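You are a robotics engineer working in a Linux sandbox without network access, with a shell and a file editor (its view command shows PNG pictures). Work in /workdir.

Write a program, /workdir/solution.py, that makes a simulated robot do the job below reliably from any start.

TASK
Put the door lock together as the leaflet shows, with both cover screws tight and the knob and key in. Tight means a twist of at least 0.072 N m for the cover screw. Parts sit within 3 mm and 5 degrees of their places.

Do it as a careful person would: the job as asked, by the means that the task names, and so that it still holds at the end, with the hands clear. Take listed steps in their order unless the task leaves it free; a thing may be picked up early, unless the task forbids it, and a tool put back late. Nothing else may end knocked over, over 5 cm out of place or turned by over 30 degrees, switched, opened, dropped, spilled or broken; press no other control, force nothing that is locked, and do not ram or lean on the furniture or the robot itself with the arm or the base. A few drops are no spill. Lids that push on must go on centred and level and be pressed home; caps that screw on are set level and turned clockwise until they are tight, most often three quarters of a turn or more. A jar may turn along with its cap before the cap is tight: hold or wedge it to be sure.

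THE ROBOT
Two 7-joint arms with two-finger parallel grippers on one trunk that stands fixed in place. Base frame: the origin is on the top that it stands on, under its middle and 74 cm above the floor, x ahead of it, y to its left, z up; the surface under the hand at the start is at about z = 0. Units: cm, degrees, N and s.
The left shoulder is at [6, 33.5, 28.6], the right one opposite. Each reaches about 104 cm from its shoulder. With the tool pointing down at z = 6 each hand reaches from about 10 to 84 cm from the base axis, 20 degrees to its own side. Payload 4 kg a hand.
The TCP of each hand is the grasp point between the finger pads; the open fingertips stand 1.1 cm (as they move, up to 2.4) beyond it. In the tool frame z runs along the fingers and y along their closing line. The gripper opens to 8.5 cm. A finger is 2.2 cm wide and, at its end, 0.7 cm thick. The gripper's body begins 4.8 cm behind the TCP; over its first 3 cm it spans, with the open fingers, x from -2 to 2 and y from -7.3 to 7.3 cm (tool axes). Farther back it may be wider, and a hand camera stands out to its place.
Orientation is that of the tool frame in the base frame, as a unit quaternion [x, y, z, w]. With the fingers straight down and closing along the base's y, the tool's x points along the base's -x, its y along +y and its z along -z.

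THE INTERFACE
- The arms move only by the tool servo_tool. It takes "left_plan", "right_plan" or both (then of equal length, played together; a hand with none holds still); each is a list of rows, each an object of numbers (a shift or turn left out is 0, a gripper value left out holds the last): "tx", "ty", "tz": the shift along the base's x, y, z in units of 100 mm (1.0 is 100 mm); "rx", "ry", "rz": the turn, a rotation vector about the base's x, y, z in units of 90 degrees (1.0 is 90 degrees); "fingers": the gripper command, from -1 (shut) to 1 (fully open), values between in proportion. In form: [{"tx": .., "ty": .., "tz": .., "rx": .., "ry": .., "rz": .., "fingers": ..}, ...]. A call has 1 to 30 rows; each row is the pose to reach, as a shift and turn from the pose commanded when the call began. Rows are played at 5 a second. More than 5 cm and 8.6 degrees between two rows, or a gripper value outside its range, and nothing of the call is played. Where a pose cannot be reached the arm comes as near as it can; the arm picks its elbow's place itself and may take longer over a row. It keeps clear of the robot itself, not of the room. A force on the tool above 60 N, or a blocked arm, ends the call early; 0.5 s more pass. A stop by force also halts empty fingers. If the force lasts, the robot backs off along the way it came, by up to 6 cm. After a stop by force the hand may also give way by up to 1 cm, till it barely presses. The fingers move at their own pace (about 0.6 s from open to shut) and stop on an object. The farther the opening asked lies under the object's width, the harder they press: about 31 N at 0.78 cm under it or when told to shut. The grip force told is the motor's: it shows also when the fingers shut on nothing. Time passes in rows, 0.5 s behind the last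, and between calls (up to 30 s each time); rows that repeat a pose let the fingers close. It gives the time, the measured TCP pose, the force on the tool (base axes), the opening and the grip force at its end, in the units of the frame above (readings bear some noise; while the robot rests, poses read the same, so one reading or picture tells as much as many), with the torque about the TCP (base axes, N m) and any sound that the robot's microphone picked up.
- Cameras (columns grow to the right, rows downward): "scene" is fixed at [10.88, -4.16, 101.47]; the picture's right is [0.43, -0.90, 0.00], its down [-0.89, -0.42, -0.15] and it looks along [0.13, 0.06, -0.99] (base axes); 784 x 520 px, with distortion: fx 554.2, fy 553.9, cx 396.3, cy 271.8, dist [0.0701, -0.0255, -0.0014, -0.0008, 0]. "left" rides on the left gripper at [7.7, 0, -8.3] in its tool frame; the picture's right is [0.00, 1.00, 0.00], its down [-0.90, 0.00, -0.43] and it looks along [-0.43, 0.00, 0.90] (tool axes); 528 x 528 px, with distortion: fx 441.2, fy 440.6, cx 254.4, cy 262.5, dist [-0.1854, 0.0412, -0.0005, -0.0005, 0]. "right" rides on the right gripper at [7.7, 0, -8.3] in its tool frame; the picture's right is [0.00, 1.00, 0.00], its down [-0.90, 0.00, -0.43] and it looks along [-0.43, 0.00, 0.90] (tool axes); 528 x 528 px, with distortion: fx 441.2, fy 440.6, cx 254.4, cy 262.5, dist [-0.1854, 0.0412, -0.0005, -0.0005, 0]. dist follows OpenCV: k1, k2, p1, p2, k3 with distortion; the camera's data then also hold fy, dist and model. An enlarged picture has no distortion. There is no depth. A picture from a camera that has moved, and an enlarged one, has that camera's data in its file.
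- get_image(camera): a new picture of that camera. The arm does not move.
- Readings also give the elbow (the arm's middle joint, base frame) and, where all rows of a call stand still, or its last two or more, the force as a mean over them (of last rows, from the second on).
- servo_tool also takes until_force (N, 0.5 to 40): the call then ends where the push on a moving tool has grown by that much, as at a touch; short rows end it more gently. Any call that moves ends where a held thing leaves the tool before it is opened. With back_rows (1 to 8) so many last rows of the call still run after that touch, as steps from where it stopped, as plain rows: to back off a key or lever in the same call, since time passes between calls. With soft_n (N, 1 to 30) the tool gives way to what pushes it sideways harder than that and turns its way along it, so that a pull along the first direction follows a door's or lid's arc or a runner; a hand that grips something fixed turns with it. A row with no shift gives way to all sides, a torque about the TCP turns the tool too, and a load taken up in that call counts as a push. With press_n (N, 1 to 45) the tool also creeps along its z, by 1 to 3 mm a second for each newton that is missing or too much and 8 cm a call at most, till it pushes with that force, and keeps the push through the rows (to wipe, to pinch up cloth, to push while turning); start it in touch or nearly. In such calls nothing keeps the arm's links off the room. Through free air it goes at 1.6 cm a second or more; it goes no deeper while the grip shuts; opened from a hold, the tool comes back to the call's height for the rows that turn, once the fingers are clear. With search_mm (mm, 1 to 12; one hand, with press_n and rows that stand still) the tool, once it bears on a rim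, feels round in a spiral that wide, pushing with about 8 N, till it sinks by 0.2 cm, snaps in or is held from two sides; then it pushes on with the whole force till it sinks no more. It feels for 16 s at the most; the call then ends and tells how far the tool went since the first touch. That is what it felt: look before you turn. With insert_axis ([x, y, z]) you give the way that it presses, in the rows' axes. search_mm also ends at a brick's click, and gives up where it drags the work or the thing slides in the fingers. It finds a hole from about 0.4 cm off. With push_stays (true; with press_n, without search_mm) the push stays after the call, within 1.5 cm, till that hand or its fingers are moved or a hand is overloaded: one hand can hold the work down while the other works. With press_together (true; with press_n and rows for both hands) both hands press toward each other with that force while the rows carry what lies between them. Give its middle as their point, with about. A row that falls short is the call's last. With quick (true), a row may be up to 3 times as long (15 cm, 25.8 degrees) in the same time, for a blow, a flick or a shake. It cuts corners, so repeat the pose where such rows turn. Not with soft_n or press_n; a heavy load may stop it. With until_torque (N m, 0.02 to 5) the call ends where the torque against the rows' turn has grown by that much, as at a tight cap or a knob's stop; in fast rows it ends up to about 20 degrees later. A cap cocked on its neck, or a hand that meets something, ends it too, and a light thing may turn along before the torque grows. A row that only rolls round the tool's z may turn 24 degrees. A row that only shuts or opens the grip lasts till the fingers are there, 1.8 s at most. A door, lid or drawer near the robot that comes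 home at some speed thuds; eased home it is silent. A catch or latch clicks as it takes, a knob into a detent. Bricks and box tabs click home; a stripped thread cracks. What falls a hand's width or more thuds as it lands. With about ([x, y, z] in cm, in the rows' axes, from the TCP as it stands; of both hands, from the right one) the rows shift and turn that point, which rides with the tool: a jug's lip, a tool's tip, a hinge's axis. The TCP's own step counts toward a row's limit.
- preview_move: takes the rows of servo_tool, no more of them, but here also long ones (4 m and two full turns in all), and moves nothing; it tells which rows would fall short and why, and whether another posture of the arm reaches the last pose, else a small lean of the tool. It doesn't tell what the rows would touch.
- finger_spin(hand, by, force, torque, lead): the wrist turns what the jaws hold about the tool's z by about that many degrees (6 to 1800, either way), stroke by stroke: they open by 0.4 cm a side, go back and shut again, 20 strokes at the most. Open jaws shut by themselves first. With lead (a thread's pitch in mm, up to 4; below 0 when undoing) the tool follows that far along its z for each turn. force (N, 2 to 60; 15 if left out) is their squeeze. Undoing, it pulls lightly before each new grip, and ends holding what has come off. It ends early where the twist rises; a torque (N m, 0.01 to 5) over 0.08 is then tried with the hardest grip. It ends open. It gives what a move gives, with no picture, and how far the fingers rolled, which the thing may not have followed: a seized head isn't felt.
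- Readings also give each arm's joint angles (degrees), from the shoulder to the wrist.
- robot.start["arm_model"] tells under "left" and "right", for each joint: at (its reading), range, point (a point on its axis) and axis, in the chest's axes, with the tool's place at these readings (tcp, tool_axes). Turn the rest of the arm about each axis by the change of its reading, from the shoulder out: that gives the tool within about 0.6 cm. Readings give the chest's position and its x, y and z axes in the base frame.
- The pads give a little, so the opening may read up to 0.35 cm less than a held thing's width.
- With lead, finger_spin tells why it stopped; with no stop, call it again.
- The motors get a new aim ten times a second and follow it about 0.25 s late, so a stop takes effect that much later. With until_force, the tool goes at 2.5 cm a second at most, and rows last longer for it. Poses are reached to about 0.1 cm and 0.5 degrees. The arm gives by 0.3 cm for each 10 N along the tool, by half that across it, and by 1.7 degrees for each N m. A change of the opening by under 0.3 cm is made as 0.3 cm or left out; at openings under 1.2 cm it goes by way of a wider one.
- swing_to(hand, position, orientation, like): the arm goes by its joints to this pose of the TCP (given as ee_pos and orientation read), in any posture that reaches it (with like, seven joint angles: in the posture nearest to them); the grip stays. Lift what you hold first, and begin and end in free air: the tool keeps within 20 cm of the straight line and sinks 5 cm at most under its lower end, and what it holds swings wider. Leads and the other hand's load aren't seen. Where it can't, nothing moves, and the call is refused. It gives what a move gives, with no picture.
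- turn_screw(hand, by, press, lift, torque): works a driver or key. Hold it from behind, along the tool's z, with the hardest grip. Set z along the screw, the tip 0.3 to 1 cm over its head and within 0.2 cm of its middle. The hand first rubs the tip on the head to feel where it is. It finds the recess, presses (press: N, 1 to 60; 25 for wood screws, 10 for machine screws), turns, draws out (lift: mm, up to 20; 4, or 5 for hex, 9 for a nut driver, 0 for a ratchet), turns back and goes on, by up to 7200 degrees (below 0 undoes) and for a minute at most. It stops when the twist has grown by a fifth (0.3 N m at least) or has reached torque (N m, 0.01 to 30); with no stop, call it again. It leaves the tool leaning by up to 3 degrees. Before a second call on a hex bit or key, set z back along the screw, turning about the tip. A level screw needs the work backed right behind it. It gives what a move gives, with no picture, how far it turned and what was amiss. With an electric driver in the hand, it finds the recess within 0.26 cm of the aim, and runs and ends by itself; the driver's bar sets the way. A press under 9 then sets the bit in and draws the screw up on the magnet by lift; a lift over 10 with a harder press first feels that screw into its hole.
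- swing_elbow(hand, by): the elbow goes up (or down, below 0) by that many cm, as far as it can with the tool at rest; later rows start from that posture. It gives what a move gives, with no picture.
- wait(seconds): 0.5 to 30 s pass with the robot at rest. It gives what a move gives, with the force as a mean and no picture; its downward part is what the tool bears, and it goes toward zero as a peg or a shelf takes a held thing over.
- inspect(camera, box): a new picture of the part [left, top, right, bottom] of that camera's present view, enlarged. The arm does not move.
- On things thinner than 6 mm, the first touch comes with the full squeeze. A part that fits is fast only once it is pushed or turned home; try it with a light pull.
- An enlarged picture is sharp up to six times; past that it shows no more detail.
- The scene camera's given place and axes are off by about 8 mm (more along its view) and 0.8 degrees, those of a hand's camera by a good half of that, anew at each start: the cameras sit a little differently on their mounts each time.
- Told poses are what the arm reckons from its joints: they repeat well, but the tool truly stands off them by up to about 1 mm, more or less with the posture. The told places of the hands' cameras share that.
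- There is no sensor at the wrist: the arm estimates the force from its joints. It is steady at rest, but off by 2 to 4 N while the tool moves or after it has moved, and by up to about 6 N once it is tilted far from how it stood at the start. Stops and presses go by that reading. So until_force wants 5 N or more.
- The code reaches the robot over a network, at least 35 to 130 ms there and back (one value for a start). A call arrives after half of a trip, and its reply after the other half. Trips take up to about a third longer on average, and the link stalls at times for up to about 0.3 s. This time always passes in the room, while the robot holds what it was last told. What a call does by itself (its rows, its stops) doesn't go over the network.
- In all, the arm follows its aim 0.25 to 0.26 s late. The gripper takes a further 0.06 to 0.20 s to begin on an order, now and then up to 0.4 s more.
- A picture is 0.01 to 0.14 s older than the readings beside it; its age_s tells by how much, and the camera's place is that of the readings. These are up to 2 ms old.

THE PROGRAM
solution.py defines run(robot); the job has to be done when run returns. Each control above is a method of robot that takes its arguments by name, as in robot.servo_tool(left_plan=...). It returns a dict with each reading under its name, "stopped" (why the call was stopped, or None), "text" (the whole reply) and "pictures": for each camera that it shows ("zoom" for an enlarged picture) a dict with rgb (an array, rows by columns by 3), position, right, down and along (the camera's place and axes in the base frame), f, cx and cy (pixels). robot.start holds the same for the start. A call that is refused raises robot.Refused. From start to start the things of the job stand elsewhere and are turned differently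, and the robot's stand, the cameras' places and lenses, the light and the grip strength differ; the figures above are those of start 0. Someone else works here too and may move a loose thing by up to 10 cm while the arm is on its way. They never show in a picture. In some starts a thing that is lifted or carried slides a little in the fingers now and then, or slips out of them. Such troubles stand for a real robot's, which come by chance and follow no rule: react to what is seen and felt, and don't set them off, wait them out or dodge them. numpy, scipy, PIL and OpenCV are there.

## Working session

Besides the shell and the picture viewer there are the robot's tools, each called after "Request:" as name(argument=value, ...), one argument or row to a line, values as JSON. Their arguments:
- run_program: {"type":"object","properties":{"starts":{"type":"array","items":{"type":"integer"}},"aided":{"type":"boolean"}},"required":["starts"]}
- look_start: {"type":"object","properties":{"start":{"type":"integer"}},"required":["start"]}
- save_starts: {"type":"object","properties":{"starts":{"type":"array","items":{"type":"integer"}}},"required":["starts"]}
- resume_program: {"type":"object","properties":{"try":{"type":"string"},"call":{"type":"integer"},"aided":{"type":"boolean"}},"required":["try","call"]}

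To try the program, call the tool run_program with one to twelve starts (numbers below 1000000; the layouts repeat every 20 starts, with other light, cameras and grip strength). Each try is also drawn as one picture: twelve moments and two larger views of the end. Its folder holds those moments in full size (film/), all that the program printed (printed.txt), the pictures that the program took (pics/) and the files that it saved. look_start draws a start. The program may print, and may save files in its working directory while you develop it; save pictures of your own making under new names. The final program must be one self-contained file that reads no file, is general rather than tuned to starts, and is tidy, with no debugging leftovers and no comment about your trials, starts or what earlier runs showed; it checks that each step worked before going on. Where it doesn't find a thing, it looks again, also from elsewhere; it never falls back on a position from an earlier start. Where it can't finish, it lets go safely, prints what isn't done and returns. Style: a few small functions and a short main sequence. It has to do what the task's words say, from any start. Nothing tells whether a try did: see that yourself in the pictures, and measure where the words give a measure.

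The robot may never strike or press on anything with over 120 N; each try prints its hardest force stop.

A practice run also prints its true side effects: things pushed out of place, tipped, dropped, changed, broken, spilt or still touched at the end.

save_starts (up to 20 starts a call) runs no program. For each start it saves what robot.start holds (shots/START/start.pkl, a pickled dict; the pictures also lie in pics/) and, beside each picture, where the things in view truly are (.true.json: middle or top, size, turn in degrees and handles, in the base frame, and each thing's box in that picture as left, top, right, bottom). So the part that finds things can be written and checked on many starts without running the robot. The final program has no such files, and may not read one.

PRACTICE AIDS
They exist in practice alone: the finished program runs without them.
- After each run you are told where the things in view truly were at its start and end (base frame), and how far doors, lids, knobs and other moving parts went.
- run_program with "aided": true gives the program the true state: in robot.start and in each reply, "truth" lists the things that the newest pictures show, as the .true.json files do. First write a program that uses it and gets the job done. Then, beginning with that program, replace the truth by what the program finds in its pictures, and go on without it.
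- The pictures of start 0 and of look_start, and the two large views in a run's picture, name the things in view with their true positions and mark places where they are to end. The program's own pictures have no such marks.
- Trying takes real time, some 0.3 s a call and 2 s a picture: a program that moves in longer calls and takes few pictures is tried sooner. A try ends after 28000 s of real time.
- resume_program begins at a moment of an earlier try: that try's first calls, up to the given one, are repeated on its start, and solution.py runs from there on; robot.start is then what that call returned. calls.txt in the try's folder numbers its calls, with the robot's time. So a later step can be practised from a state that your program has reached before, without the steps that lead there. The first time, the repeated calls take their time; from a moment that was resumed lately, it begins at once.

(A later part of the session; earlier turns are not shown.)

```bash
cd /workdir && cat dev/c_shapes.py dev/d_arm.py dev/e_parts.py
```

```text
# ---------------------------------------------------------------- the lock (z up; the bolts come out toward +y)

FLOOR, RIM, PIN_TOP, PLATE = 0.4, 2.3, 2.9, 0.25
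PIVOT, CORNER_PIN, HUB, KEYHOLE = (-2.4, 0.0), (4.2, -6.2), (2.4, -2.7), (0.3, 1.8)
SCREW_HOLES = [(0.0, 4.5), (-3.0, -5.8)]
BOARD_TOP = 1.0
DRIVER_HOME = shift(13, -25, 0.6)


def case_shape():
    shape = Shape(0.25)
    wall = [(-5.5, -7.5), (5.5, -7.5), (5.5, 7.5), (3.38, 7.5), (3.38, 7.21), (5.21, 7.21), (5.21, -7.21),
            (-5.21, -7.21), (-5.21, 7.21), (-3.78, 7.21), (-3.78, 7.5), (-5.5, 7.5)]
    shape.loop(wall, RIM)
    shape.path(wall[3:11], FLOOR)
    for x, y in wall:
        shape.line((x, y, FLOOR), (x, y, RIM))
    shape.prism(rectangle(-1.03, 1.43, 7.21, 7.5), FLOOR, RIM)
    for sides in [(-5.5, -5.21, -7.5, 7.5), (5.21, 5.5, -7.5, 7.5), (-5.5, 5.5, -7.5, -7.21),
                  (-5.5, -3.78, 7.21, 7.5), (3.38, 5.5, 7.21, 7.5)]:
        shape.slab(rectangle(*sides), 0, RIM)
    shape.slab(rectangle(-5.5, 5.5, -7.5, 7.5), 0, FLOOR)
    shape.ring(*HUB, 0.76, FLOOR)
    shape.ring(*KEYHOLE, 0.38, FLOOR)
    for hole in SCREW_HOLES:
        shape.post(*hole, 0.59, FLOOR, RIM, rims=[RIM])
        shape.ring(*hole, 0.265, RIM)
    for pin in (PIVOT, CORNER_PIN):
        shape.post(*pin, 0.25, FLOOR, PIN_TOP - 0.1)
        shape.ring(*pin, 0.155, PIN_TOP)
    for x in (1.42, 2.87):
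        shape.prism(rectangle(x, x + 0.51, 2.95, 3.7), FLOOR, 1.65)
    return shape


def bolt_shape():
    shape = Shape(0.15)
    shape.prism(rectangle(-0.99, 0.99, -0.99, 6.3), 0, 0.3)
    shape.prism(rectangle(-1.29, 1.29, 6.3, 9.2), 0, 1.68)
    shape.ring(0, 0, 0.325, 0.3)
    shape.post(0, 3, 0.2, 0.3, 1.5, rims=[1.5])
    return shape


def lever_shape():
    shape = Shape(0.12)
    side = np.r_[circle(0.364, -0.5, 0.4), [(1.1, 1.4)], circle(0.7, 3.8, 0.4)]
    corners = np.r_[side, side * (-1, 1)]
    outline = corners[ConvexHull(corners).vertices]
    shape.loop(outline, 0)
    shape.loop(outline, 0.3)
    shape.slab(outline, 0, 0.3)
    shape.ring(0, 0, 0.3, 0.3)
    shape.loop(rectangle(-0.5, 0.5, 2.4, 3.6), 0.3)
    return shape


def follower_shape():
    shape = Shape(0.08)
    shape.post(0, 0, 0.7, 0, 0.35, rims=[0])
    shape.post(0, 0, 0.9, 0.35, 2.15, rims=[0.35, 2.15])
    shape.post(0, 0, 0.7, 2.15, 2.45, rims=[2.15, 2.45])
    shape.loop(rectangle(-0.435, 0.435, -0.435, 0.435), 2.45)
    for x in (-1.16, 0.66):
        shape.prism(rectangle(x, x + 0.5, -0.94, -0.31), 0.35, 1.05)
    return shape


def latch_shape():
    shape = Shape(0.15)
    shape.prism(rectangle(-1.86, 1.86, -2.37, 2.37), 0, 0.98, solid=False)
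    shape.prism(rectangle(-1.34, 1.34, -1.82, 1.82), 0, 0.98, solid=False)
    for sides in [(-1.86, -1.34, -2.37, 2.37), (1.34, 1.86, -2.37, 2.37),
                  (-1.86, 1.86, -2.37, -1.82), (-1.86, 1.86, 1.82, 2.37)]:
        shape.slab(rectangle(*sides), 0, 0.98)
    shape.tube((0, 2.37, 0.62), (0, 5.6, 0.62), 0.34)
    shape.slab(rectangle(-0.23, 0.23, 2.37, 5.7), 0.39, 0.85)
    shape.slab(rectangle(-0.5, 0.5, 5.8, 8.2), 0.1, 1.15)
    shape.prism([(-0.85, 8.2), (0.85, 8.2), (0.85, 9.56), (-0.56, 11), (-0.85, 11)], 0, 1.7)
    return shape


def cover_shape():
    shape = Shape(0.2)
    shape.prism(rectangle(-5.5, 5.5, -7.5, 7.5), 0, PLATE)
    for hole in (*SCREW_HOLES, PIVOT, CORNER_PIN):
        shape.ring(*hole, 0.3, PLATE)
    shape.post(*HUB, 1.29, PLATE, 1.37, rims=[PLATE, 1.37])
    shape.ring(*HUB, 0.73, 1.37)
    x, y = KEYHOLE
    shape.loop([*np.roll(circle(x, y, 0.345), 9, axis=0)[:19], (x - 1.18, y + 0.21), (x - 1.18, y - 0.21)], PLATE)
    return shape


def screw_shape():
    shape = Shape(0.06)
    shape.ring(0, 0, 0.165, 0)
    shape.post(0, 0, 0.235, 0.125, 1.8, rims=[0.125])
    shape.post(0, 0, 0.425, 1.8, 2.1, rims=[1.8])
    shape.ring(0, 0, 0.36, 2.2)
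    shape.slab(circle(0, 0, 0.36, 10), 2.1, 2.2)
    shape.slab(circle(0, 0, 0.165, 10), 0, 0.125)
    return shape


def knob_shape():
    shape = Shape(0.12)
    shape.prism(rectangle(-0.4, 0.4, -0.4, 0.4), 0, 3.26)
    shape.post(0, 0, 1.1, 3.26, 3.6, rims=[3.26])
    shape.slab(circle(0, 0, 0.8, 10), 3.6, 4.4)
    shape.ball((0, 0, 6), (2.4, 2.4, 1.7))
    return shape


def spindle_shape():
    """The end of the knob's square spindle, as far as the hand that holds the knob sees it."""
    shape, corners = Shape(0.04), rectangle(-0.4, 0.4, -0.4, 0.4)
    shape.loop(corners, 0)
    for x, y in corners:
        shape.line((x, y, 0), (x, y, 1))
    shape.slab(corners, 0, 1.5)
    return shape


def key_shape():
    shape = Shape(0.1)
    shape.post(0, 0, 0.3, 0, 4.9, rims=[0])
    shape.post(0, 0, 0.46, 2.5, 2.8, rims=[2.5, 2.8])
    bow = [(x, 0, z) for x, z in circle(0, 6.05, 1.05)]
    for start, end in itertools.pairwise(bow + bow[:1]):
        shape.tube(start, end, 0.21)
        shape.solid(np.r_[np.add(start, 0.18 * np.eye(3)), np.subtract(end, 0.18 * np.eye(3))])
    return shape


def driver_shape():
    """The electric driver, with the tip of its bit at the origin."""
    shape = Shape(0.2)
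    corners = rectangle(-1.42, 1.42, -1.42, 1.42)
    for corner, following in itertools.pairwise(corners + corners[:1]):
        shape.tube((*corner, 11.85), (*corner, 21.32), 0.68)
        for z in (11.85, 21.32):
            shape.tube((*corner, z), (*following, z), 0.68)
    waist = rectangle(-2.07, 2.07, -1.42, 1.42) + rectangle(-1.42, 1.42, -2.07, 2.07)
    shape.solid(np.r_[level(corners, 11.25), level(waist, 11.85), level(waist, 21.32), level(corners, 21.98)])
    shape.loop(rectangle(-0.52, 0.52, -0.125, 0.125), 22)
    shape.loop(rectangle(-0.125, 0.125, -0.52, 0.52), 22)
    shape.post(0, 0, 1.4, 8.6, 11.2)
    shape.loop(rectangle(-3.05, 2.1, -0.39, 0.39), 9.8)
    shape.slab(rectangle(-3.05, 2.1, -0.39, 0.39), 9.8, 10.6)
    shape.post(0, 0, 0.3, 0.6, 8.6, rims=[0.6])
    shape.slab(circle(0, 0, 0.1, 4), 0, 0.6)
    return shape


def board_shape():
    """The table and the board around the case, with its chocks, rests and holders and the spare screwdriver."""
    shape = Shape(1.5)
    blocks = [(-13.5, 18.5, -42, 42, 0), (-6.75, -5.55, -4, 4, 1), (5.55, 6.75, -4, 4, 1), (-3, 3, -8.75, -7.55, 1),
              (-0.7, 1.1, 7.55, 8.75, 1), (11.5, 15.5, -6.5, -2.5, 3.5), (11.85, 15.06, 2.5, 5.5, 2.7),
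              (9.5, 16.5, -30.25, -19.75, 7), (3.9, 6.1, -19.1, -16.9, 1.26), (3.9, 6.1, -14.6, -12.4, 1.26),
              (-11, -1, -26.5, -12.5, 1.2), (6.1, 6.9, 18.6, 19.4, 0.7), (-11.5, 0, -36.7, -33.3, 3.2),
              (0, 10.2, -35.4, -34.6, 1.6), (-40, 40, -60, 60, -1)]
    blocks += [(x - 0.6, x + 0.6, 29.9, 35.5, 0.8) for x in (-8, -1.8, 4.4)]
    for *sides, top in blocks:
        shape.slab(rectangle(*sides), -3, top)
    return shape


def leaflet_shape():
    """The room that the leaflet on its stand may take up behind the board."""
    shape = Shape(1.5)
    shape.solid(np.r_[level(rectangle(19.7, 40, -23, 23), -1), level(rectangle(38, 40, -23, 23), 26)])
    return shape


def stand_shape():
    """The robot's camera post and the feet of its arms."""
    shape = Shape(1.5)
    for x, y in ((0, 0), (6, 33.5), (6, -33.5)):
        shape.slab(circle(x, y, 5.5, 10), 0, 30)
    return shape


# ---------------------------------------------------------------- the arms

DOWN = pose(pitch=180)
FULL_OPENING, HIGH = 8.5, 32.0
UPPER_ARM, FOREARM, WRIST = 42.1, 31.4, 31.0
EASY_ANGLES = np.array([0, 35, 0, 80, 0, 60, 0])
EASY_SPANS = np.array([150, 50, 150, 61, 115, 52, 155])


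def fingertip(opening):
    """How far the fingertips stand beyond the TCP."""
    return np.sqrt(32.5 - (opening / 2 - 0.6) ** 2) - 3.28


@functools.cache
def gripper_shape(opening, with_wrist=True):
    shape, tip = Shape(0.5), fingertip(opening)
    for side in (-1, 1):
        inner = side * opening / 2
        shape.slab(rectangle(-1.1, 1.1, inner, inner + side * 0.7), tip - 3.75, tip)
        shape.slab(rectangle(-1.1, 1.1, inner + side * 0.7, inner + side * 1.3), tip - 3.75, tip - 0.6)
        shape.solid(np.r_[level(rectangle(-1.4, 1.4, inner, inner + side * 1.6), tip - 3.6),
                          level(rectangle(-2, 2, inner, inner + side * 3.1), tip - 5.5),
                          level(rectangle(-2, 2, side * 2, side * 7.3), -7.8)])
    shape.spacing = 1.5
    shape.slab(rectangle(-2, 2, -4.3, 4.3), -9, -4.8)
    if with_wrist:
        shape.slab(rectangle(-5.2, 10, -2, 2), -11, -7.5)
        shape.slab(rectangle(0, 7.5, -4.5, 4.5), -16, -13)
        shape.slab(circle(0, 0, 4.4, 10), -WRIST, -7.8)
        shape.solid(np.r_[level(circle(0, 0, 5, 10), 8 - WRIST), level(circle(0, 0, 10, 10), -WRIST),
                          level(circle(0, 0, 6, 10), -8 - WRIST)])
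    return shape


def yaw_and_lean(tool):
    """An orientation as a turn about the vertical from DOWN and a lean (rotation vector) on top of that."""
    _, _, z, w = Rotation.from_matrix((tool @ DOWN)[:3, :3]).as_quat()
    yaw = np.degrees(2 * np.arctan2(z, w))
    return yaw, as_six(pose(yaw=-yaw) @ tool @ DOWN)[3:]


class Dropped(Exception):
    """The thing in a hand has left it."""


class Hand:
    """One arm with its gripper and camera."""

    def __init__(self, robot, side):
        self.robot, self.side, self.reading = robot, side, robot.start
        arm = robot.start["arm_model"][side]
        self.shoulder = np.add(robot.start["chest position"], arm["point"][1])
        self.sign = 1 if side == "left" else -1
        self.lens = View(robot.start["pictures"][side])
        self.told_mount = inv(self.pose) @ self.lens.told
        self.mount, self.case_pose, self.load, self.hold = np.eye(4), None, None, None

    def read(self, name):
        return np.array(self.reading[f"{self.side}_{name}"], float)

    @property
    def pose(self):
        out = shift(*self.read("ee_pos"))
        out[:3, :3] = Rotation.from_quat(self.read("orientation")).as_matrix()
        return out

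    @property
    def opening(self):
        return float(self.read("grip_width"))

    @property
    def eye(self):
        """The camera's pose in the tool frame."""
        return self.told_mount @ self.mount

    def posture(self, tool):
        """The joint angles for a pose of the tool, with the elbow straight up."""
        span = carry(tool, (0, 0, -WRIST)) - self.shoulder
        reach, sign = norm(span), self.sign
        bend = np.arccos(np.clip((reach ** 2 - UPPER_ARM ** 2 - FOREARM ** 2) / (2 * UPPER_ARM * FOREARM), -1, 1))
        lean = np.arccos(span[2] / reach) - np.arctan2(FOREARM * np.sin(bend), UPPER_ARM + FOREARM * np.cos(bend))
        lean, bend = np.degrees([lean, bend])
        wrist = pose(yaw=heading(span), pitch=lean + bend).T @ tool
        return np.array([-sign * heading(span), lean, 0, bend, sign * heading(wrist[:, 2]), tilt_of(wrist),
                         -sign * heading(wrist[2])])

    def strains(self, poses):
        """How far each joint goes from its easy angle at these poses; past 1 it is close to its limit."""
        return (np.abs([self.posture(tool) - EASY_ANGLES for tool in poses]) / EASY_SPANS).max(axis=0)

    def way(self, start, end, step=3.0):
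        """Poses a row apart from start to end, in an arc around the shoulder, turning the way that the wrist can."""
        ends = []
        for tool in (start, end):
            out, (yaw, lean) = tool[:3, 3] - self.shoulder, yaw_and_lean(tool)
            ends.append(np.r_[norm(out[:2]), heading(out), out[2], yaw, lean])
        change = ends[1] - ends[0]
        change[3] = wrap(change[3])
        turns = [change[3]] if abs(change[3]) < 10 else [change[3], change[3] - 360 * np.sign(change[3])]
        ways = []
        for change[3] in turns:
            length = norm([change[0], np.radians(change[1]) * max(ends[0][0], ends[1][0]), change[2]])
            count = int(max(length / step, norm(change[3:]) / min(2.5 * step, 7.5))) + 1
            ways.append([shift(*self.shoulder) @ pose(yaw=bearing) @ pose((radius, 0, z), yaw - bearing)
                         @ motion([0, 0, 0, *lean]) @ DOWN
                         for radius, bearing, z, yaw, *lean in np.linspace(ends[0], ends[0] + change, count + 1)[1:]])
        return min(ways, key=lambda poses: np.maximum(self.strains(poses), 0.8).sum() + 0.001 * len(poses))

    def rows(self, poses, base, opening=None):
        rows = []
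        for tool in poses:
            values = np.r_[(tool - base)[:3, 3] / 10, as_six(tool @ inv(base))[3:] / 90]
            rows.append(dict(zip(("tx", "ty", "tz", "rx", "ry", "rz"), values.tolist())))
            if opening is not None:
                rows[-1]["fingers"] = float(np.clip(2 * opening / FULL_OPENING - 1, -1, 1))
        return {f"{self.side}_plan": rows}

    def play(self, poses, opening=None, **options):
        """Runs through the poses and tells whether nothing stopped the arm."""
        base = self.pose
        for first in range(0, len(poses), 22):
            batch = poses[first:first + 22]
            self.reading = self.robot.servo_tool(**self.rows(batch, base, opening), **options)
            if self.load and not self.hold.fits(self.opening):
                raise Dropped(f"the {self.load.name} has slipped out of the hand")
            if self.reading["stopped"]:
                return False
            base = batch[-1]
        return True

    def can_follow(self, poses):
        """Whether the arm can keep to these poses, or nearly."""
        text = self.robot.preview_move(**self.rows(poses[::-(len(poses) // 25 + 1)][::-1], self.pose))["text"]
        return all(float(cm) < 1.5 for cm in re.findall(r"short by ([\d.]+) cm", text))

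    def move(self, target, step=3.0, opening=None, **options):
        return self.play(self.way(self.pose, target, step), opening, **options)

    def swing_above(self, target):
        """Goes by the joints, if they can, to an easy pose high above the target, with the elbow upright."""
        if self.pose[2, 3] < HIGH - 1:
            self.move(raised(self.pose, HIGH - self.pose[2, 3]))
        inward = (self.shoulder - target[:3, 3]) * (1, 1, 0)
        above = min((shift(*share * inward) @ raised(target, max(0, HIGH - target[2, 3])) for share in (0, 0.1, 0.2, 0.3)),
                    key=lambda tool: max(self.strains([tool]).max(), 0.95))
        with contextlib.suppress(self.robot.Refused):
            self.reading = self.robot.swing_to(hand=self.side, position=above[:3, 3].tolist(),
                                               orientation=Rotation.from_matrix(above[:3, :3]).as_quat().tolist(),
                                               like=self.posture(above).tolist())

    def is_at(self, target):
        off = as_six(inv(target) @ self.pose)
        return norm(off[:3]) < 0.5 and norm(off[3:]) < 3

    def creep(self, targets, force=6.0):
        """Goes slowly through the targets and tells whether it got there without meeting anything."""
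        legs = itertools.pairwise([self.pose, *targets])
        return self.play([tool for start, end in legs for tool in self.way(start, end, 0.25)], until_force=force)

    def feel_in(self):
        """Feels around for the way in under the load, and presses the load down till it sinks no more."""
        self.play([self.pose] * 3, press_n=8, search_mm=2, insert_axis=[0.0, 0.0, -1.0])

    def set_opening(self, opening):
        self.play([self.pose], opening)

    def run_driver(self):
        """Runs the driver in the hand on the screw under its tip and tells whether it ended with the screw tight."""
        self.reading = self.robot.turn_screw(hand=self.side, by=3600, press=10, lift=4, torque=0.12)
        return "twist has grown" in (self.reading["stopped"] or "")

    def aiming_at(self, point, distance, yaw, pitch=0.0):
        """The tool's pose that has the point in the middle of the camera's view."""
        turned = pose(yaw=yaw, pitch=pitch) @ DOWN
        return shift(*(point - carry(turned @ self.eye, (0, 0, distance)))) @ turned

    def picture(self, points=None, margin=0.0):
        """A picture from the hand's camera, enlarged around the points (base frame) if there are any."""
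        if points is None:
            return self.robot.get_image(camera=self.side)["pictures"][self.side]
        in_camera = carry(inv(self.pose @ self.eye), points)
        pixels = np.clip(self.lens.project(in_camera), 0, self.lens.size)
        low, high = pixels.min(axis=0), pixels.max(axis=0)
        rim = margin * self.lens.focal[0] / max(in_camera[:, 2].mean(), 5)
        half = np.clip((high - low).max() / 2 + rim, 44, self.lens.size.min() / 2)
        middle = np.clip((low + high) / 2, half, self.lens.size - half)
        box = np.r_[middle - half, middle + half].round().astype(int).tolist()
        return self.robot.inspect(camera=self.side, box=box)["pictures"]["zoom"]


# ---------------------------------------------------------------- the things on the table

class Thing:
    """Something on the table. Its pose, where known, is kept relative to its holder: the case or a hand."""

    def __init__(self, name, shape):
        self.name, self.shape = name, shape
        self.holder, self.frame = None, None
        self.fringe = -0.08

    @property
    def pose(self):
        return self.frame if self.holder is None or self.frame is None else self.holder.pose @ self.frame

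    @pose.setter
    def pose(self, frame):
        self.frame = frame if self.holder is None or frame is None else inv(self.holder.pose) @ frame

    def hand_to(self, holder):
        frame, self.holder = self.pose, holder
        self.pose = frame

    @property
    def middle(self):
        return carry(self.pose, self.shape.middle)

    @property
    def skin(self):
        return carry(self.pose, self.shape.skin)


def on_its_side(frame):
    return tilt_of(frame) > 40


@dataclasses.dataclass
class Hold:
    """A way to grip a part. The pads go to the pinch point, where it is width wide, with their tips depth below it
    and their middle off it by off_centre. The yaws count from the part's x axis, and the hand tilts with the part;
    or they count from another axis, which has to lie level, and the hand stays plumb. For a low hold the fingertips
    feel for the ground. A rough hold serves only to move the part to a better place."""
    pinch: tuple
    width: float
    depth: float
    yaws: tuple = (90, 270)
    leans: tuple = (0, 10, -10, 20, -20, 30, -30)
    axis: int = 0
    off_centre: float = 0.0
    low: bool = False
    rough: bool = False

    def suits(self, frame):
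        return (not on_its_side(frame), abs(frame[2, 1]) < 0.2, on_its_side(frame))[self.axis]

    def fits(self, opening):
        return opening > 0.12 and (self.rough or -0.6 < opening - self.width < 0.3)

    def headings(self, frame):
        return heading(frame[:, self.axis]) + np.array(self.yaws)

    def tool(self, frame, yaw, lean):
        """The tool's pose on the part lying at frame, at the possible yaw nearest to the given one."""
        yaw = min(self.headings(frame), key=lambda other: abs(wrap(other - yaw)))
        base = pose(carry(frame, self.pinch), yaw) if self.axis else frame @ pose(self.pinch, yaw - heading(frame[:, 0]))
        sin, cos = np.sin(np.radians(abs(lean))), np.cos(np.radians(lean))
        from_corner = min(1.1, self.depth / (sin + cos if self.low and lean else max(2.5 * sin, 0.01)))
        from_tip = (self.depth - from_corner * sin) / cos
        return base @ pose(pitch=lean) @ DOWN @ shift(np.sign(lean) * (1.1 - from_corner) + self.off_centre, 0,
                                                      from_tip - fingertip(self.width))


class Part(Thing):
    """A thing to be handled. It looks the same after a turn by period. seat is its place in the lock and home its
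    holder (both in the case's frame); rests are the ways it may lie on the board, the usual one first. It is let go
    drop above its seat, comes there through the offsets in way_in, and may be off by play (level, in height)."""

    def __init__(self, name, shape, seat, holds, period=360, home=None, rests=(np.eye(4),), drop=0.0, way_in=(),
                 play=(0.25, 0.3)):
        super().__init__(name, shape)
        self.seat, self.holds, self.period, self.home, self.rests = seat, holds, period, home, list(rests)
        self.drop, self.way_in, self.play = drop, way_in, play
        self.tiny, self.flat = shape.radius < 1.3, np.ptp(shape.skin[:, 2]) < shape.radius
        self.hides_lock = self.flat and shape.radius > 8
        self.fringe = self.fringe if self.flat else 0.35
        self.missed = []

    def goals(self):
        """The poses (case frame) in which it may be let go over its seat."""
        return [self.seat @ pose((0, 0, self.drop), turn) for turn in range(0, 360, self.period)]

    def turns(self, frame, cell, span=360):
        """Level turns, close enough together for a search in cells of this size."""
        span = min(span, 360 if on_its_side(frame) else self.period)
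        radius = norm(((self.shape.skin - self.shape.middle) @ frame[:3, :3].T)[:, :2]).max()
        return np.linspace(-span / 2, span / 2, 1 + 2 * int(np.ceil(np.radians(span) * radius / (4 * cell))))


def lock_parts():
    """The parts in the leaflet's order, and the driver."""
    all_round, along = range(0, 360, 20), (0, 180)
    on_side = functools.partial(Hold, yaws=along, axis=2)
    by_the_ends = [Hold((0, 1.65, 0.15), 5.1, depth, leans=[0], axis=1, off_centre=off, rough=True)
                   for depth in (0.45, 0.05, -0.2) for off in (0, -0.6, 0.6)]
    parts = [Part("dead bolt", bolt_shape(), shift(*PIVOT, FLOOR),
                  [Hold((0, 8.95, 1.24), 2.58, 0.44),
                   *(Hold((0, y, 0.15), 1.98, 0.14, leans=[0], low=True, rough=True) for y in (4.9, 0.8))])]
    parts += [Part(f"lever {n}", lever_shape(), shift(*PIVOT, FLOOR + 0.1 + 0.3 * n),
                   [Hold((0, 2.3, 0.15), 2.2, 0.42), Hold((0, 2.3, 0.15), 2.2, 0.14, leans=[0], low=True),
                    Hold((0, 1.65, 0.15), 5.1, 0.14, along, leans=[0], low=True, rough=True), *by_the_ends],
                   home=shift(x, 31.05, 0.8), drop=0.33) for n, x in enumerate((4.4, -1.8, -8), 1)]
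    parts += [Part("follower", follower_shape(), shift(*HUB, 0.05),
                   [Hold((0, 0, 1.7), 1.8, 0.5, all_round), on_side((0, 0, 1.65), 1.8, 0.6, rough=True)],
                   rests=[np.eye(4), *(pose((0, 0, 0.93), pitch=90) @ pose(yaw=roll) for roll in (-26, 90, 206))]),
              Part("latch", latch_shape(), shift(HUB[0], -1.96, FLOOR),
                   [Hold((0, 3.65, 0.62), 0.68, 0.35), Hold((0, 0.8, 0.7), 3.72, 0.35, rough=True),
                    Hold((0, 8.8, 1.2), 1.7, 0.6, rough=True)],
                   way_in=[(0.15, -0.8, 1.5), (0.05, -0.1, 1.5), (0, 0, 1.4)]),
              Part("cover", cover_shape(), shift(z=RIM),
                   [Hold((*HUB, 0.85), 2.58, 0.45, (heading(HUB) + 90, heading(HUB) + 270))],
                   home=shift(-6, -19.5, 1.2))]
    parts += [Part(f"screw {n}", screw_shape(), shift(*hole, 1.2),
                   [on_side((0, 0, 1.96), 0.9, 0.43, low=True),
                    on_side((0, 0, 1.96), 1.2, 0.43, yaws=(25, 155, 205, 335), low=True, rough=True),
                    on_side((0, 0, 1.1), 2.2, 0.33, yaws=(70, 90, 110, 250, 270, 290), low=True, rough=True)],
                   period=20, rests=[pose((0, 0, 0.21), pitch=82.7)], drop=0.85, play=(0.5, 0.9))
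              for n, hole in enumerate(SCREW_HOLES, 1)]
    parts += [Part("knob", knob_shape(), shift(*HUB, 0.45),
                   [Hold((0, 0, 6), 4.8, 1.4, all_round), on_side((0, 0, 6), 4.8, 1.3)], period=90,
                   home=shift(13.5, -4.5, 0.3), rests=[np.eye(4), pose((0, 0, 0.38), pitch=71)]),
              Part("key", key_shape(), shift(*KEYHOLE, 0.05),
                   [Hold((0, 0, 6.05), 0.42, 1.0, along), on_side((0, 0, 6.05), 2.52, 0.2, low=True)],
                   home=shift(13.7, 4, 0.2), rests=[pose((0, 0, 0.6), roll=side * 94) for side in (1, -1)]),
              Part("driver", driver_shape(), DRIVER_HOME, [Hold((0, 0, 20.2), 4.2, 1.7, [180], leans=[0])],
                   home=DRIVER_HOME)]
    return {part.name: part for part in parts}
```

```bash
cd /workdir && cat dev/f_bench.py dev/g_finding.py
```

```text
# ---------------------------------------------------------------- the workbench

FAR_ENOUGH = 2.0


class Unfinished(Exception):
    """A step of the job could not be done."""


class Bench:
    """The two hands and what is known of the things on the table."""

    def __init__(self, robot):
        self.hands = [Hand(robot, "left"), Hand(robot, "right")]
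        self.parts = lock_parts()
        self.case, self.board = Thing("case", case_shape()), Thing("board", board_shape())
        self.leaflet, stand = Thing("leaflet", leaflet_shape()), Thing("stand", stand_shape())
        stand.pose = np.eye(4)
        self.things = [self.case, self.board, self.leaflet, stand, *self.parts.values()]
        self.landmark = self.case

    def lay_out(self, case_pose):
        """Notes where the case lies, and with it the board and the holders on it."""
        self.case.pose = case_pose
        for thing in (self.board, self.leaflet):
            thing.holder, thing.frame = self.case, np.eye(4)
        for part in self.parts.values():
            part.holder, part.frame = self.case, part.home

    def known(self):
        return [thing for thing in self.things if thing.frame is not None]

    def clearance(self, shape, frame, ignore=()):
        """How near a shape at this pose comes to the things."""
        gap, middle = FAR_ENOUGH, carry(frame, shape.middle)
        for thing in self.known():
            if thing not in ignore and norm(thing.middle - middle) < thing.shape.radius + shape.radius + gap:
                between = inv(thing.pose) @ frame
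                gap = min(thing.shape.distance(carry(between, shape.skin), gap),
                          shape.distance(carry(inv(between), thing.shape.skin), gap))
        return gap

    def settle(self, part, frame, below=None, way=(0, 0, 1)):
        """How far the part has to go from this pose along the way to lie on top of the things below it."""
        middle, low, high = carry(frame, part.shape.middle), -4.0, 4.0
        core = middle + (carry(frame, part.shape.skin) - middle) * (0.7, 0.7, 1)
        below = below or [self.case, self.board, *(other for other in self.parts.values() if other.flat)]
        screens = [(thing.shape, thing.pose, -0.01) for thing in below if thing.frame is not None]
        while high - low > 0.03:
            height = (low + high) / 2
            free = in_sight(core + height * np.array(way), middle + (0, 0, 500), screens, part.shape)
            low, high = (low, height) if len(free) == len(core) else (height, high)
        return high

    def rested(self, part, frame):
        """The nearest pose in which the part rests: on the board, the table or other things, or in its places."""
        def nearby(place):
            turned = pose(yaw=yaw_and_lean(frame @ inv(place) @ DOWN)[0]) @ place
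            off = carry(frame, part.shape.middle) - carry(turned, part.shape.middle)
            return shift(*off[:2], self.case.pose[2, 3]) @ turned

        poses = [nearby(place) for place in (part.seat, part.home) if place is not None]
        for lying in map(nearby, part.rests):
            poses += [raised(lying, height) for height in (0, -BOARD_TOP, self.settle(part, lying))]
        return min(poses, key=lambda other: norm(carry(other - frame, part.shape.skin)).max())

    def route(self, hand, end):
        """The poses up, across and down to the end, no higher than what stands in the way asks for."""
        start, load = hand.pose, hand.load
        movers = [(gripper_shape(round(hand.opening, 1)), np.eye(4))] + ([(load.shape, load.frame)] if load else [])
        for height in np.arange(min(start[2, 3], end[2, 3]), 50, 1.0):
            up, over = (raised(tool, max(0, height - tool[2, 3])) for tool in (start, end))
            across = [up] + hand.way(up, over)
            if all(self.clearance(shape, tool @ frame, [load]) > 1.2 for tool in across for shape, frame in movers):
                break
        return hand.way(start, up) + across + [over] + hand.way(over, end)

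    def travel(self, hand, target, opening=None):
        """Takes a hand to the target and tells whether it got there. Where the arm cannot follow the direct way, or
        has far to go with an empty hand, it goes by its joints, high up."""
        far = not hand.load and np.abs(hand.read("joint angles") - hand.posture(target)).max() > 40
        if far or not hand.can_follow(route := self.route(hand, target)):
            hand.swing_above(target)
            if not hand.can_follow(route := self.route(hand, target)):
                return False
        return hand.play(route, opening)

    def bring(self, hand, target):
        """Takes a hand with its load to the target."""
        if not (self.travel(hand, target) or self.travel(hand, target)):
            raise Unfinished(f"the arm cannot bring the {hand.load.name} to its place")

    def park(self, hand):
        """Takes a hand to its own side of the table."""
        rest = pose((42, 45 * hand.sign, HIGH), 135 * hand.sign) @ DOWN
        if not hand.is_at(rest):
            self.travel(hand, rest)

    def work_with(self, hand):
        """Parks the other hand. Each arm reckons the places on the table a little differently."""
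        self.park(self.hands[hand is self.hands[0]])
        if hand.case_pose is not None:
            self.case.pose = hand.case_pose

    def screens(self, hand):
        """What may stand in the way of the hand's camera."""
        fingers = gripper_shape(round(hand.opening, 1), with_wrist=False)
        return [(thing.shape, thing.pose, thing.fringe) for thing in self.known()] + [(fingers, hand.pose, 0.03)]

    def look(self, hand, points=None, margin=0.5):
        """A view from the hand, enlarged around the points if there are any."""
        return View(hand.picture(points, margin), hand.mount, self.screens(hand))


# ---------------------------------------------------------------- finding things

LOOKOUTS = [(33, 8), (33, 33), (33, -8), (44, -20), (33, -33), (44, 20), (24, 20), (24, -20), (44, 44), (44, -44)]
SEARCH_RANGE = 24
CALIBRATION_VIEWS = [(-100, 30, 24), (-80, -15, 22), (0, 5, 26), (80, -15, 22), (100, 30, 21)]
LEVEL = (0.3, 0.3, 0.3, 1, 1, 2)
LOOSE = (0.3, 0.3, 0.5, 5, 5, 4)
AT_REST = (0.3, 0.3, 0.08, 0.1, 0.1, 4)
LYING = (0.3, 0.3, 0.005, 0.1, 0.1, 4)
DRIFT = (0.2, 0.2, 0.1, 0.05, 0.05, 0.4)
STANDING = (0.08, 0.08, 0.4, 2, 2, 0.1)
GLIMPSED, SEEN, CLEARLY_SEEN = 0.53, 0.62, 0.72


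def go_above(bench, x, y):
    """Takes the nearer hand's camera high above this place and returns the hand."""
    hand = bench.hands[int(y < 0)]
    bench.work_with(hand)
    bench.travel(hand, hand.aiming_at(np.array([x, y, 0]), HIGH + 11, 90 * hand.sign, 25.5))
    return hand


def find_case(bench):
    shape = bench.case.shape
    for x, y in LOOKOUTS:
        view = bench.look(go_above(bench, x, y))
        for _, guess in search(shape, view, pose((x, y, BOARD_TOP)), 22, range(0, 360, 3), 0.25, 2):
            found, share = locate(shape, view, [raised(guess, z) for z in (-0.8, 0, 0.8)], 1, [-1.5, 0, 1.5], LEVEL)
            if share > 0.6:
                return bench.lay_out(pose(found[:3, 3], heading(found[:, 0])))
    raise Unfinished("the lock case was not found")


def calibrate(bench, hand):
    """Finds how the camera sits on the hand, and where the case lies, from several views of the case."""
    bench.work_with(hand)
    case, corners, sights = bench.case, level(rectangle(-5, 5, -7, 7), 1.5), []
    for turn, pitch, distance in CALIBRATION_VIEWS:
        yaw = heading(case.middle - hand.shoulder) + 180 + hand.sign * turn
        hand.play(bench.route(hand, hand.aiming_at(case.middle, distance, yaw, pitch)))
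        view = View(hand.picture(), hand.mount)
        found, share = locate(case.shape, view, [raised(case.pose, z) for z in np.linspace(-1.6, 1.6, 9)], 2.5,
                              [-1, 0, 1], LEVEL)
        if share > 0.6:
            sights.append((view.told, carry(inv(view.camera) @ found, corners)))
    if len(sights) < 4:
        raise Unfinished("the case was not seen well enough")

    def misfit(values):
        lying = carry(case.pose @ pose(values[6:9], values[9]), corners)
        return np.ravel([carry(told @ motion(values[:6]), seen) - lying for told, seen in sights])

    values = least_squares(misfit, np.zeros(10)).x
    hand.mount = motion(values[:6])
    case.pose = hand.case_pose = case.pose @ pose(values[6:9], values[9])


def register(bench, hand):
    """Measures anew where the lock lies for this hand in its present posture."""
    if norm((hand.pose - bench.case.pose)[:2, 3]) > 13:
        return
    landmark, view = bench.landmark, bench.look(hand)
    found, share = best_fit([refine(landmark.shape, view, landmark.pose, DRIFT, 0.12),
                             locate(landmark.shape, view, [landmark.pose], 0.5, [0], DRIFT)])
    if share > 0.55:
        bench.case.pose = hand.case_pose = found @ inv(landmark.pose) @ bench.case.pose


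def recognise(bench, part, view, guess, slack, span):
    """The part's pose within slack and a span of turns from the guess, and how well the picture bears it out."""
    def at_rest(frame):
        return refine(part.shape, view, bench.rested(part, frame), AT_REST)

    if part.tiny and not on_its_side(guess):
        return best_fit(refine(part.shape, view, raised(guess, z), STANDING, 0.15) for z in (0, 0.2, 0.4, 0.6))
    (score, near), = search(part.shape, view, guess, slack, part.turns(guess, 0.08, span), 0.08, 1,
                            colour_scores if part.tiny else edge_scores)
    if part.tiny:
        (_, near), = search(part.shape, view, near, 0.4, range(-6, 7, 3), 0.03)
        found, share = refine(part.shape, view, near, LYING, 0.08)
        return found, max(share - 0.1, (share + score) / 2)
    resting, leaning = at_rest(near), refine(part.shape, view, near, LOOSE)
    if part.flat and max(resting[1], leaning[1]) < CLEARLY_SEEN:
        leaning = rock(part.shape, view, leaning, LOOSE)
    if part.flat:
        resting = best_fit([resting, at_rest(leaning[0])])
    return resting if resting[1] > leaning[1] - (0.1 if part.flat else 0.25) else leaning


def examine(bench, hand, part, guess, slack, enough=SEEN):
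    """Takes a close look for the part within slack of the guess: its pose, or None, and how clearly it was seen."""
    view = bench.look(hand, carry(guess, part.shape.skin), slack)
    fit = recognise(bench, part, view, guess, slack, 16)
    if fit[1] < CLEARLY_SEEN or part.name == "follower":
        turned = recognise(bench, part, view, guess, slack + 0.5, 360)
        fit = turned if turned[1] > fit[1] + 0.05 else fit
    credible = fit[1] > enough and has_room(bench, part, fit[0]) and not is_edge_on(part, view, fit[0])
    return fit if credible else (None, 0.0)


def is_edge_on(part, view, frame):
    """Whether a flat part at this pose would show too little of its face to be told from any straight edge."""
    eye = carry(inv(frame), view.camera[:3, 3]) - part.shape.middle
    return part.flat and abs(eye[2]) < 0.45 * norm(eye)


def has_room(bench, part, frame):
    """Whether the part could lie there: in its seat or holder, or else without being inside something."""
    if any(norm((bench.case.pose @ place - frame)[:3, 3]) < 0.7 for place in (part.seat, part.home)
           if place is not None):
        return True
    return (bench.clearance(part.shape, frame, [part, bench.leaflet, bench.board]) > -0.4
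            and bench.settle(part, frame, [bench.board]) < 0.7)


def matches(bench, part, view, rest, reach):
    """The scores and poses of the best matches for a part that lies like this, within reach below the camera."""
    cell, found = min(0.2, 0.1 + 0.02 * part.shape.radius), []
    tall = np.ptp(carry(rest, part.shape.skin)[:, 2]) > 1.2 * part.shape.radius
    tiles = 3 if tall and reach > 12 else 1
    for tile in itertools.product((2 * np.arange(tiles) + 1 - tiles) * reach / tiles, repeat=2):
        offset = view.camera[:2, 3] + tile - carry(rest, part.shape.middle)[:2]
        found += search(part.shape, view, shift(*offset, bench.case.pose[2, 3]) @ rest, reach / tiles,
                        part.turns(rest, cell), cell, reach // 2 // tiles ** 2 + 1,
                        colour_scores if part.tiny else edge_scores)
    return [(score, frame) for score, frame in found if score > (0.55 if part.tiny else 0.15)]


def ways_to_lie(part, astray):
    """The poses to try for a part, each with how far from the camera. A part that has gone astray may lie on any
    side, on top of other things or, if it is flat, against them."""
    rests = part.rests + [raised(rest, 2) for rest in part.rests] if astray else part.rests[:1]
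    if part.name == "dead bolt":
        rests += [pose((0, 0, -1), roll=12), pose((0, 0, 1.2), roll=-15)]
    leaning = itertools.product((1, 3), range(-75, 76, 25), (-20, 0, 20)) if astray and part.flat else []
    return ([(rest, SEARCH_RANGE) for rest in rests]
            + [(pose((0, 0, z), 0, pitch, roll) @ shift(*-part.shape.middle), 10) for z, pitch, roll in leaning])


def candidates(bench, part, view, astray):
    """Likely poses of a part, the best first and one for each place."""
    eye, places = view.camera[:3, 3], []
    found = [fit for rest, reach in ways_to_lie(part, astray) for fit in matches(bench, part, view, rest, reach)]
    if part.home is not None and norm((bench.case.pose @ part.home)[:2, 3] - eye[:2]) < SEARCH_RANGE:
        yield bench.case.pose @ part.home
    for _, frame in sorted(found, key=lambda fit: -fit[0]):
        ray = eye - carry(frame, part.shape.middle)
        height = bench.settle(part, frame, way=ray / ray[2])
        frame = shift(*height * ray / ray[2]) @ frame
        skin = carry(frame, part.shape.skin)
        if (abs(height) < 1.3 and not is_edge_on(part, view, frame)
                and all(norm(skin - other).max() > 0.3 for other in places)
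                and len(in_sight(skin, eye, view.screens, part.shape)) > 0.4 * len(skin)):
            places.append(skin)
            yield frame


def is_a_twin(bench, part, frame, doubt=0.15):
    """Whether what was seen at this pose, with this doubt of its height, is another part that looks the same."""
    offs = [thing.middle - carry(frame, part.shape.middle) for thing in bench.known() if thing is not part]
    return any(norm(off[:2]) < 0.5 and abs(off[2]) < doubt for off in offs)


def pick_out(bench, hand, part, picture, astray):
    """Examines the likely places of a part in the hand's picture: the pose that is borne out best, or None."""
    best, view = (None, 0.0), View(picture, hand.mount, bench.screens(hand))
    view.ignore_known_edges()
    for guess in itertools.islice(candidates(bench, part, view, astray), 8 if astray else 4):
        sighting = examine(bench, hand, part, guess, 0.8)
        if sighting[1] > best[1] and not is_a_twin(bench, part, sighting[0], 1.0):
            best = sighting
        if best[1] > (0.85 if astray and part.flat else CLEARLY_SEEN):
            break
    return best[0]


def survey(bench):
    """Looks over the table from one place after another till all parts are found, or no place is left."""
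    for x, y in LOOKOUTS:
        if missing := [part for part in bench.parts.values() if part.frame is None]:
            hand = go_above(bench, x, y)
            picture = hand.picture()
            for part in missing:
                part.pose = pick_out(bench, hand, part, picture, astray=False)


def look_closely(bench, hand, part, guess):
    """Looks for a part at this pose from near by, from up to three sides: its pose, or None."""
    middle = carry(guess, part.shape.middle)
    views = [hand.aiming_at(middle, distance, heading(middle - hand.shoulder) + 180 + hand.sign * turn, 10)
             for distance in (21, 28, 36) for turn in (-90, 90, 0)]
    free = [tool for tool in views
            if max(hand.strains([tool])) < 1 and bench.clearance(gripper_shape(FULL_OPENING), tool) > 1.5]
    for tool in free[:3]:
        bench.travel(hand, tool, FULL_OPENING)
        register(bench, hand)
        found, _ = examine(bench, hand, part, guess, 1.0)
        if found is not None and not is_a_twin(bench, part, found):
            return found
    return None


def look_for(bench, part, lookouts):
    """Finds a part that has gone astray, from one place after another."""
    for x, y in lookouts:
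        hand = go_above(bench, x, y)
        found = pick_out(bench, hand, part, hand.picture(), astray=True)
        part.pose = look_closely(bench, hand, part, found) if found is not None and part.flat else found
        if part.frame is not None:
            return
    raise Unfinished(f"the {part.name} was not found")
```

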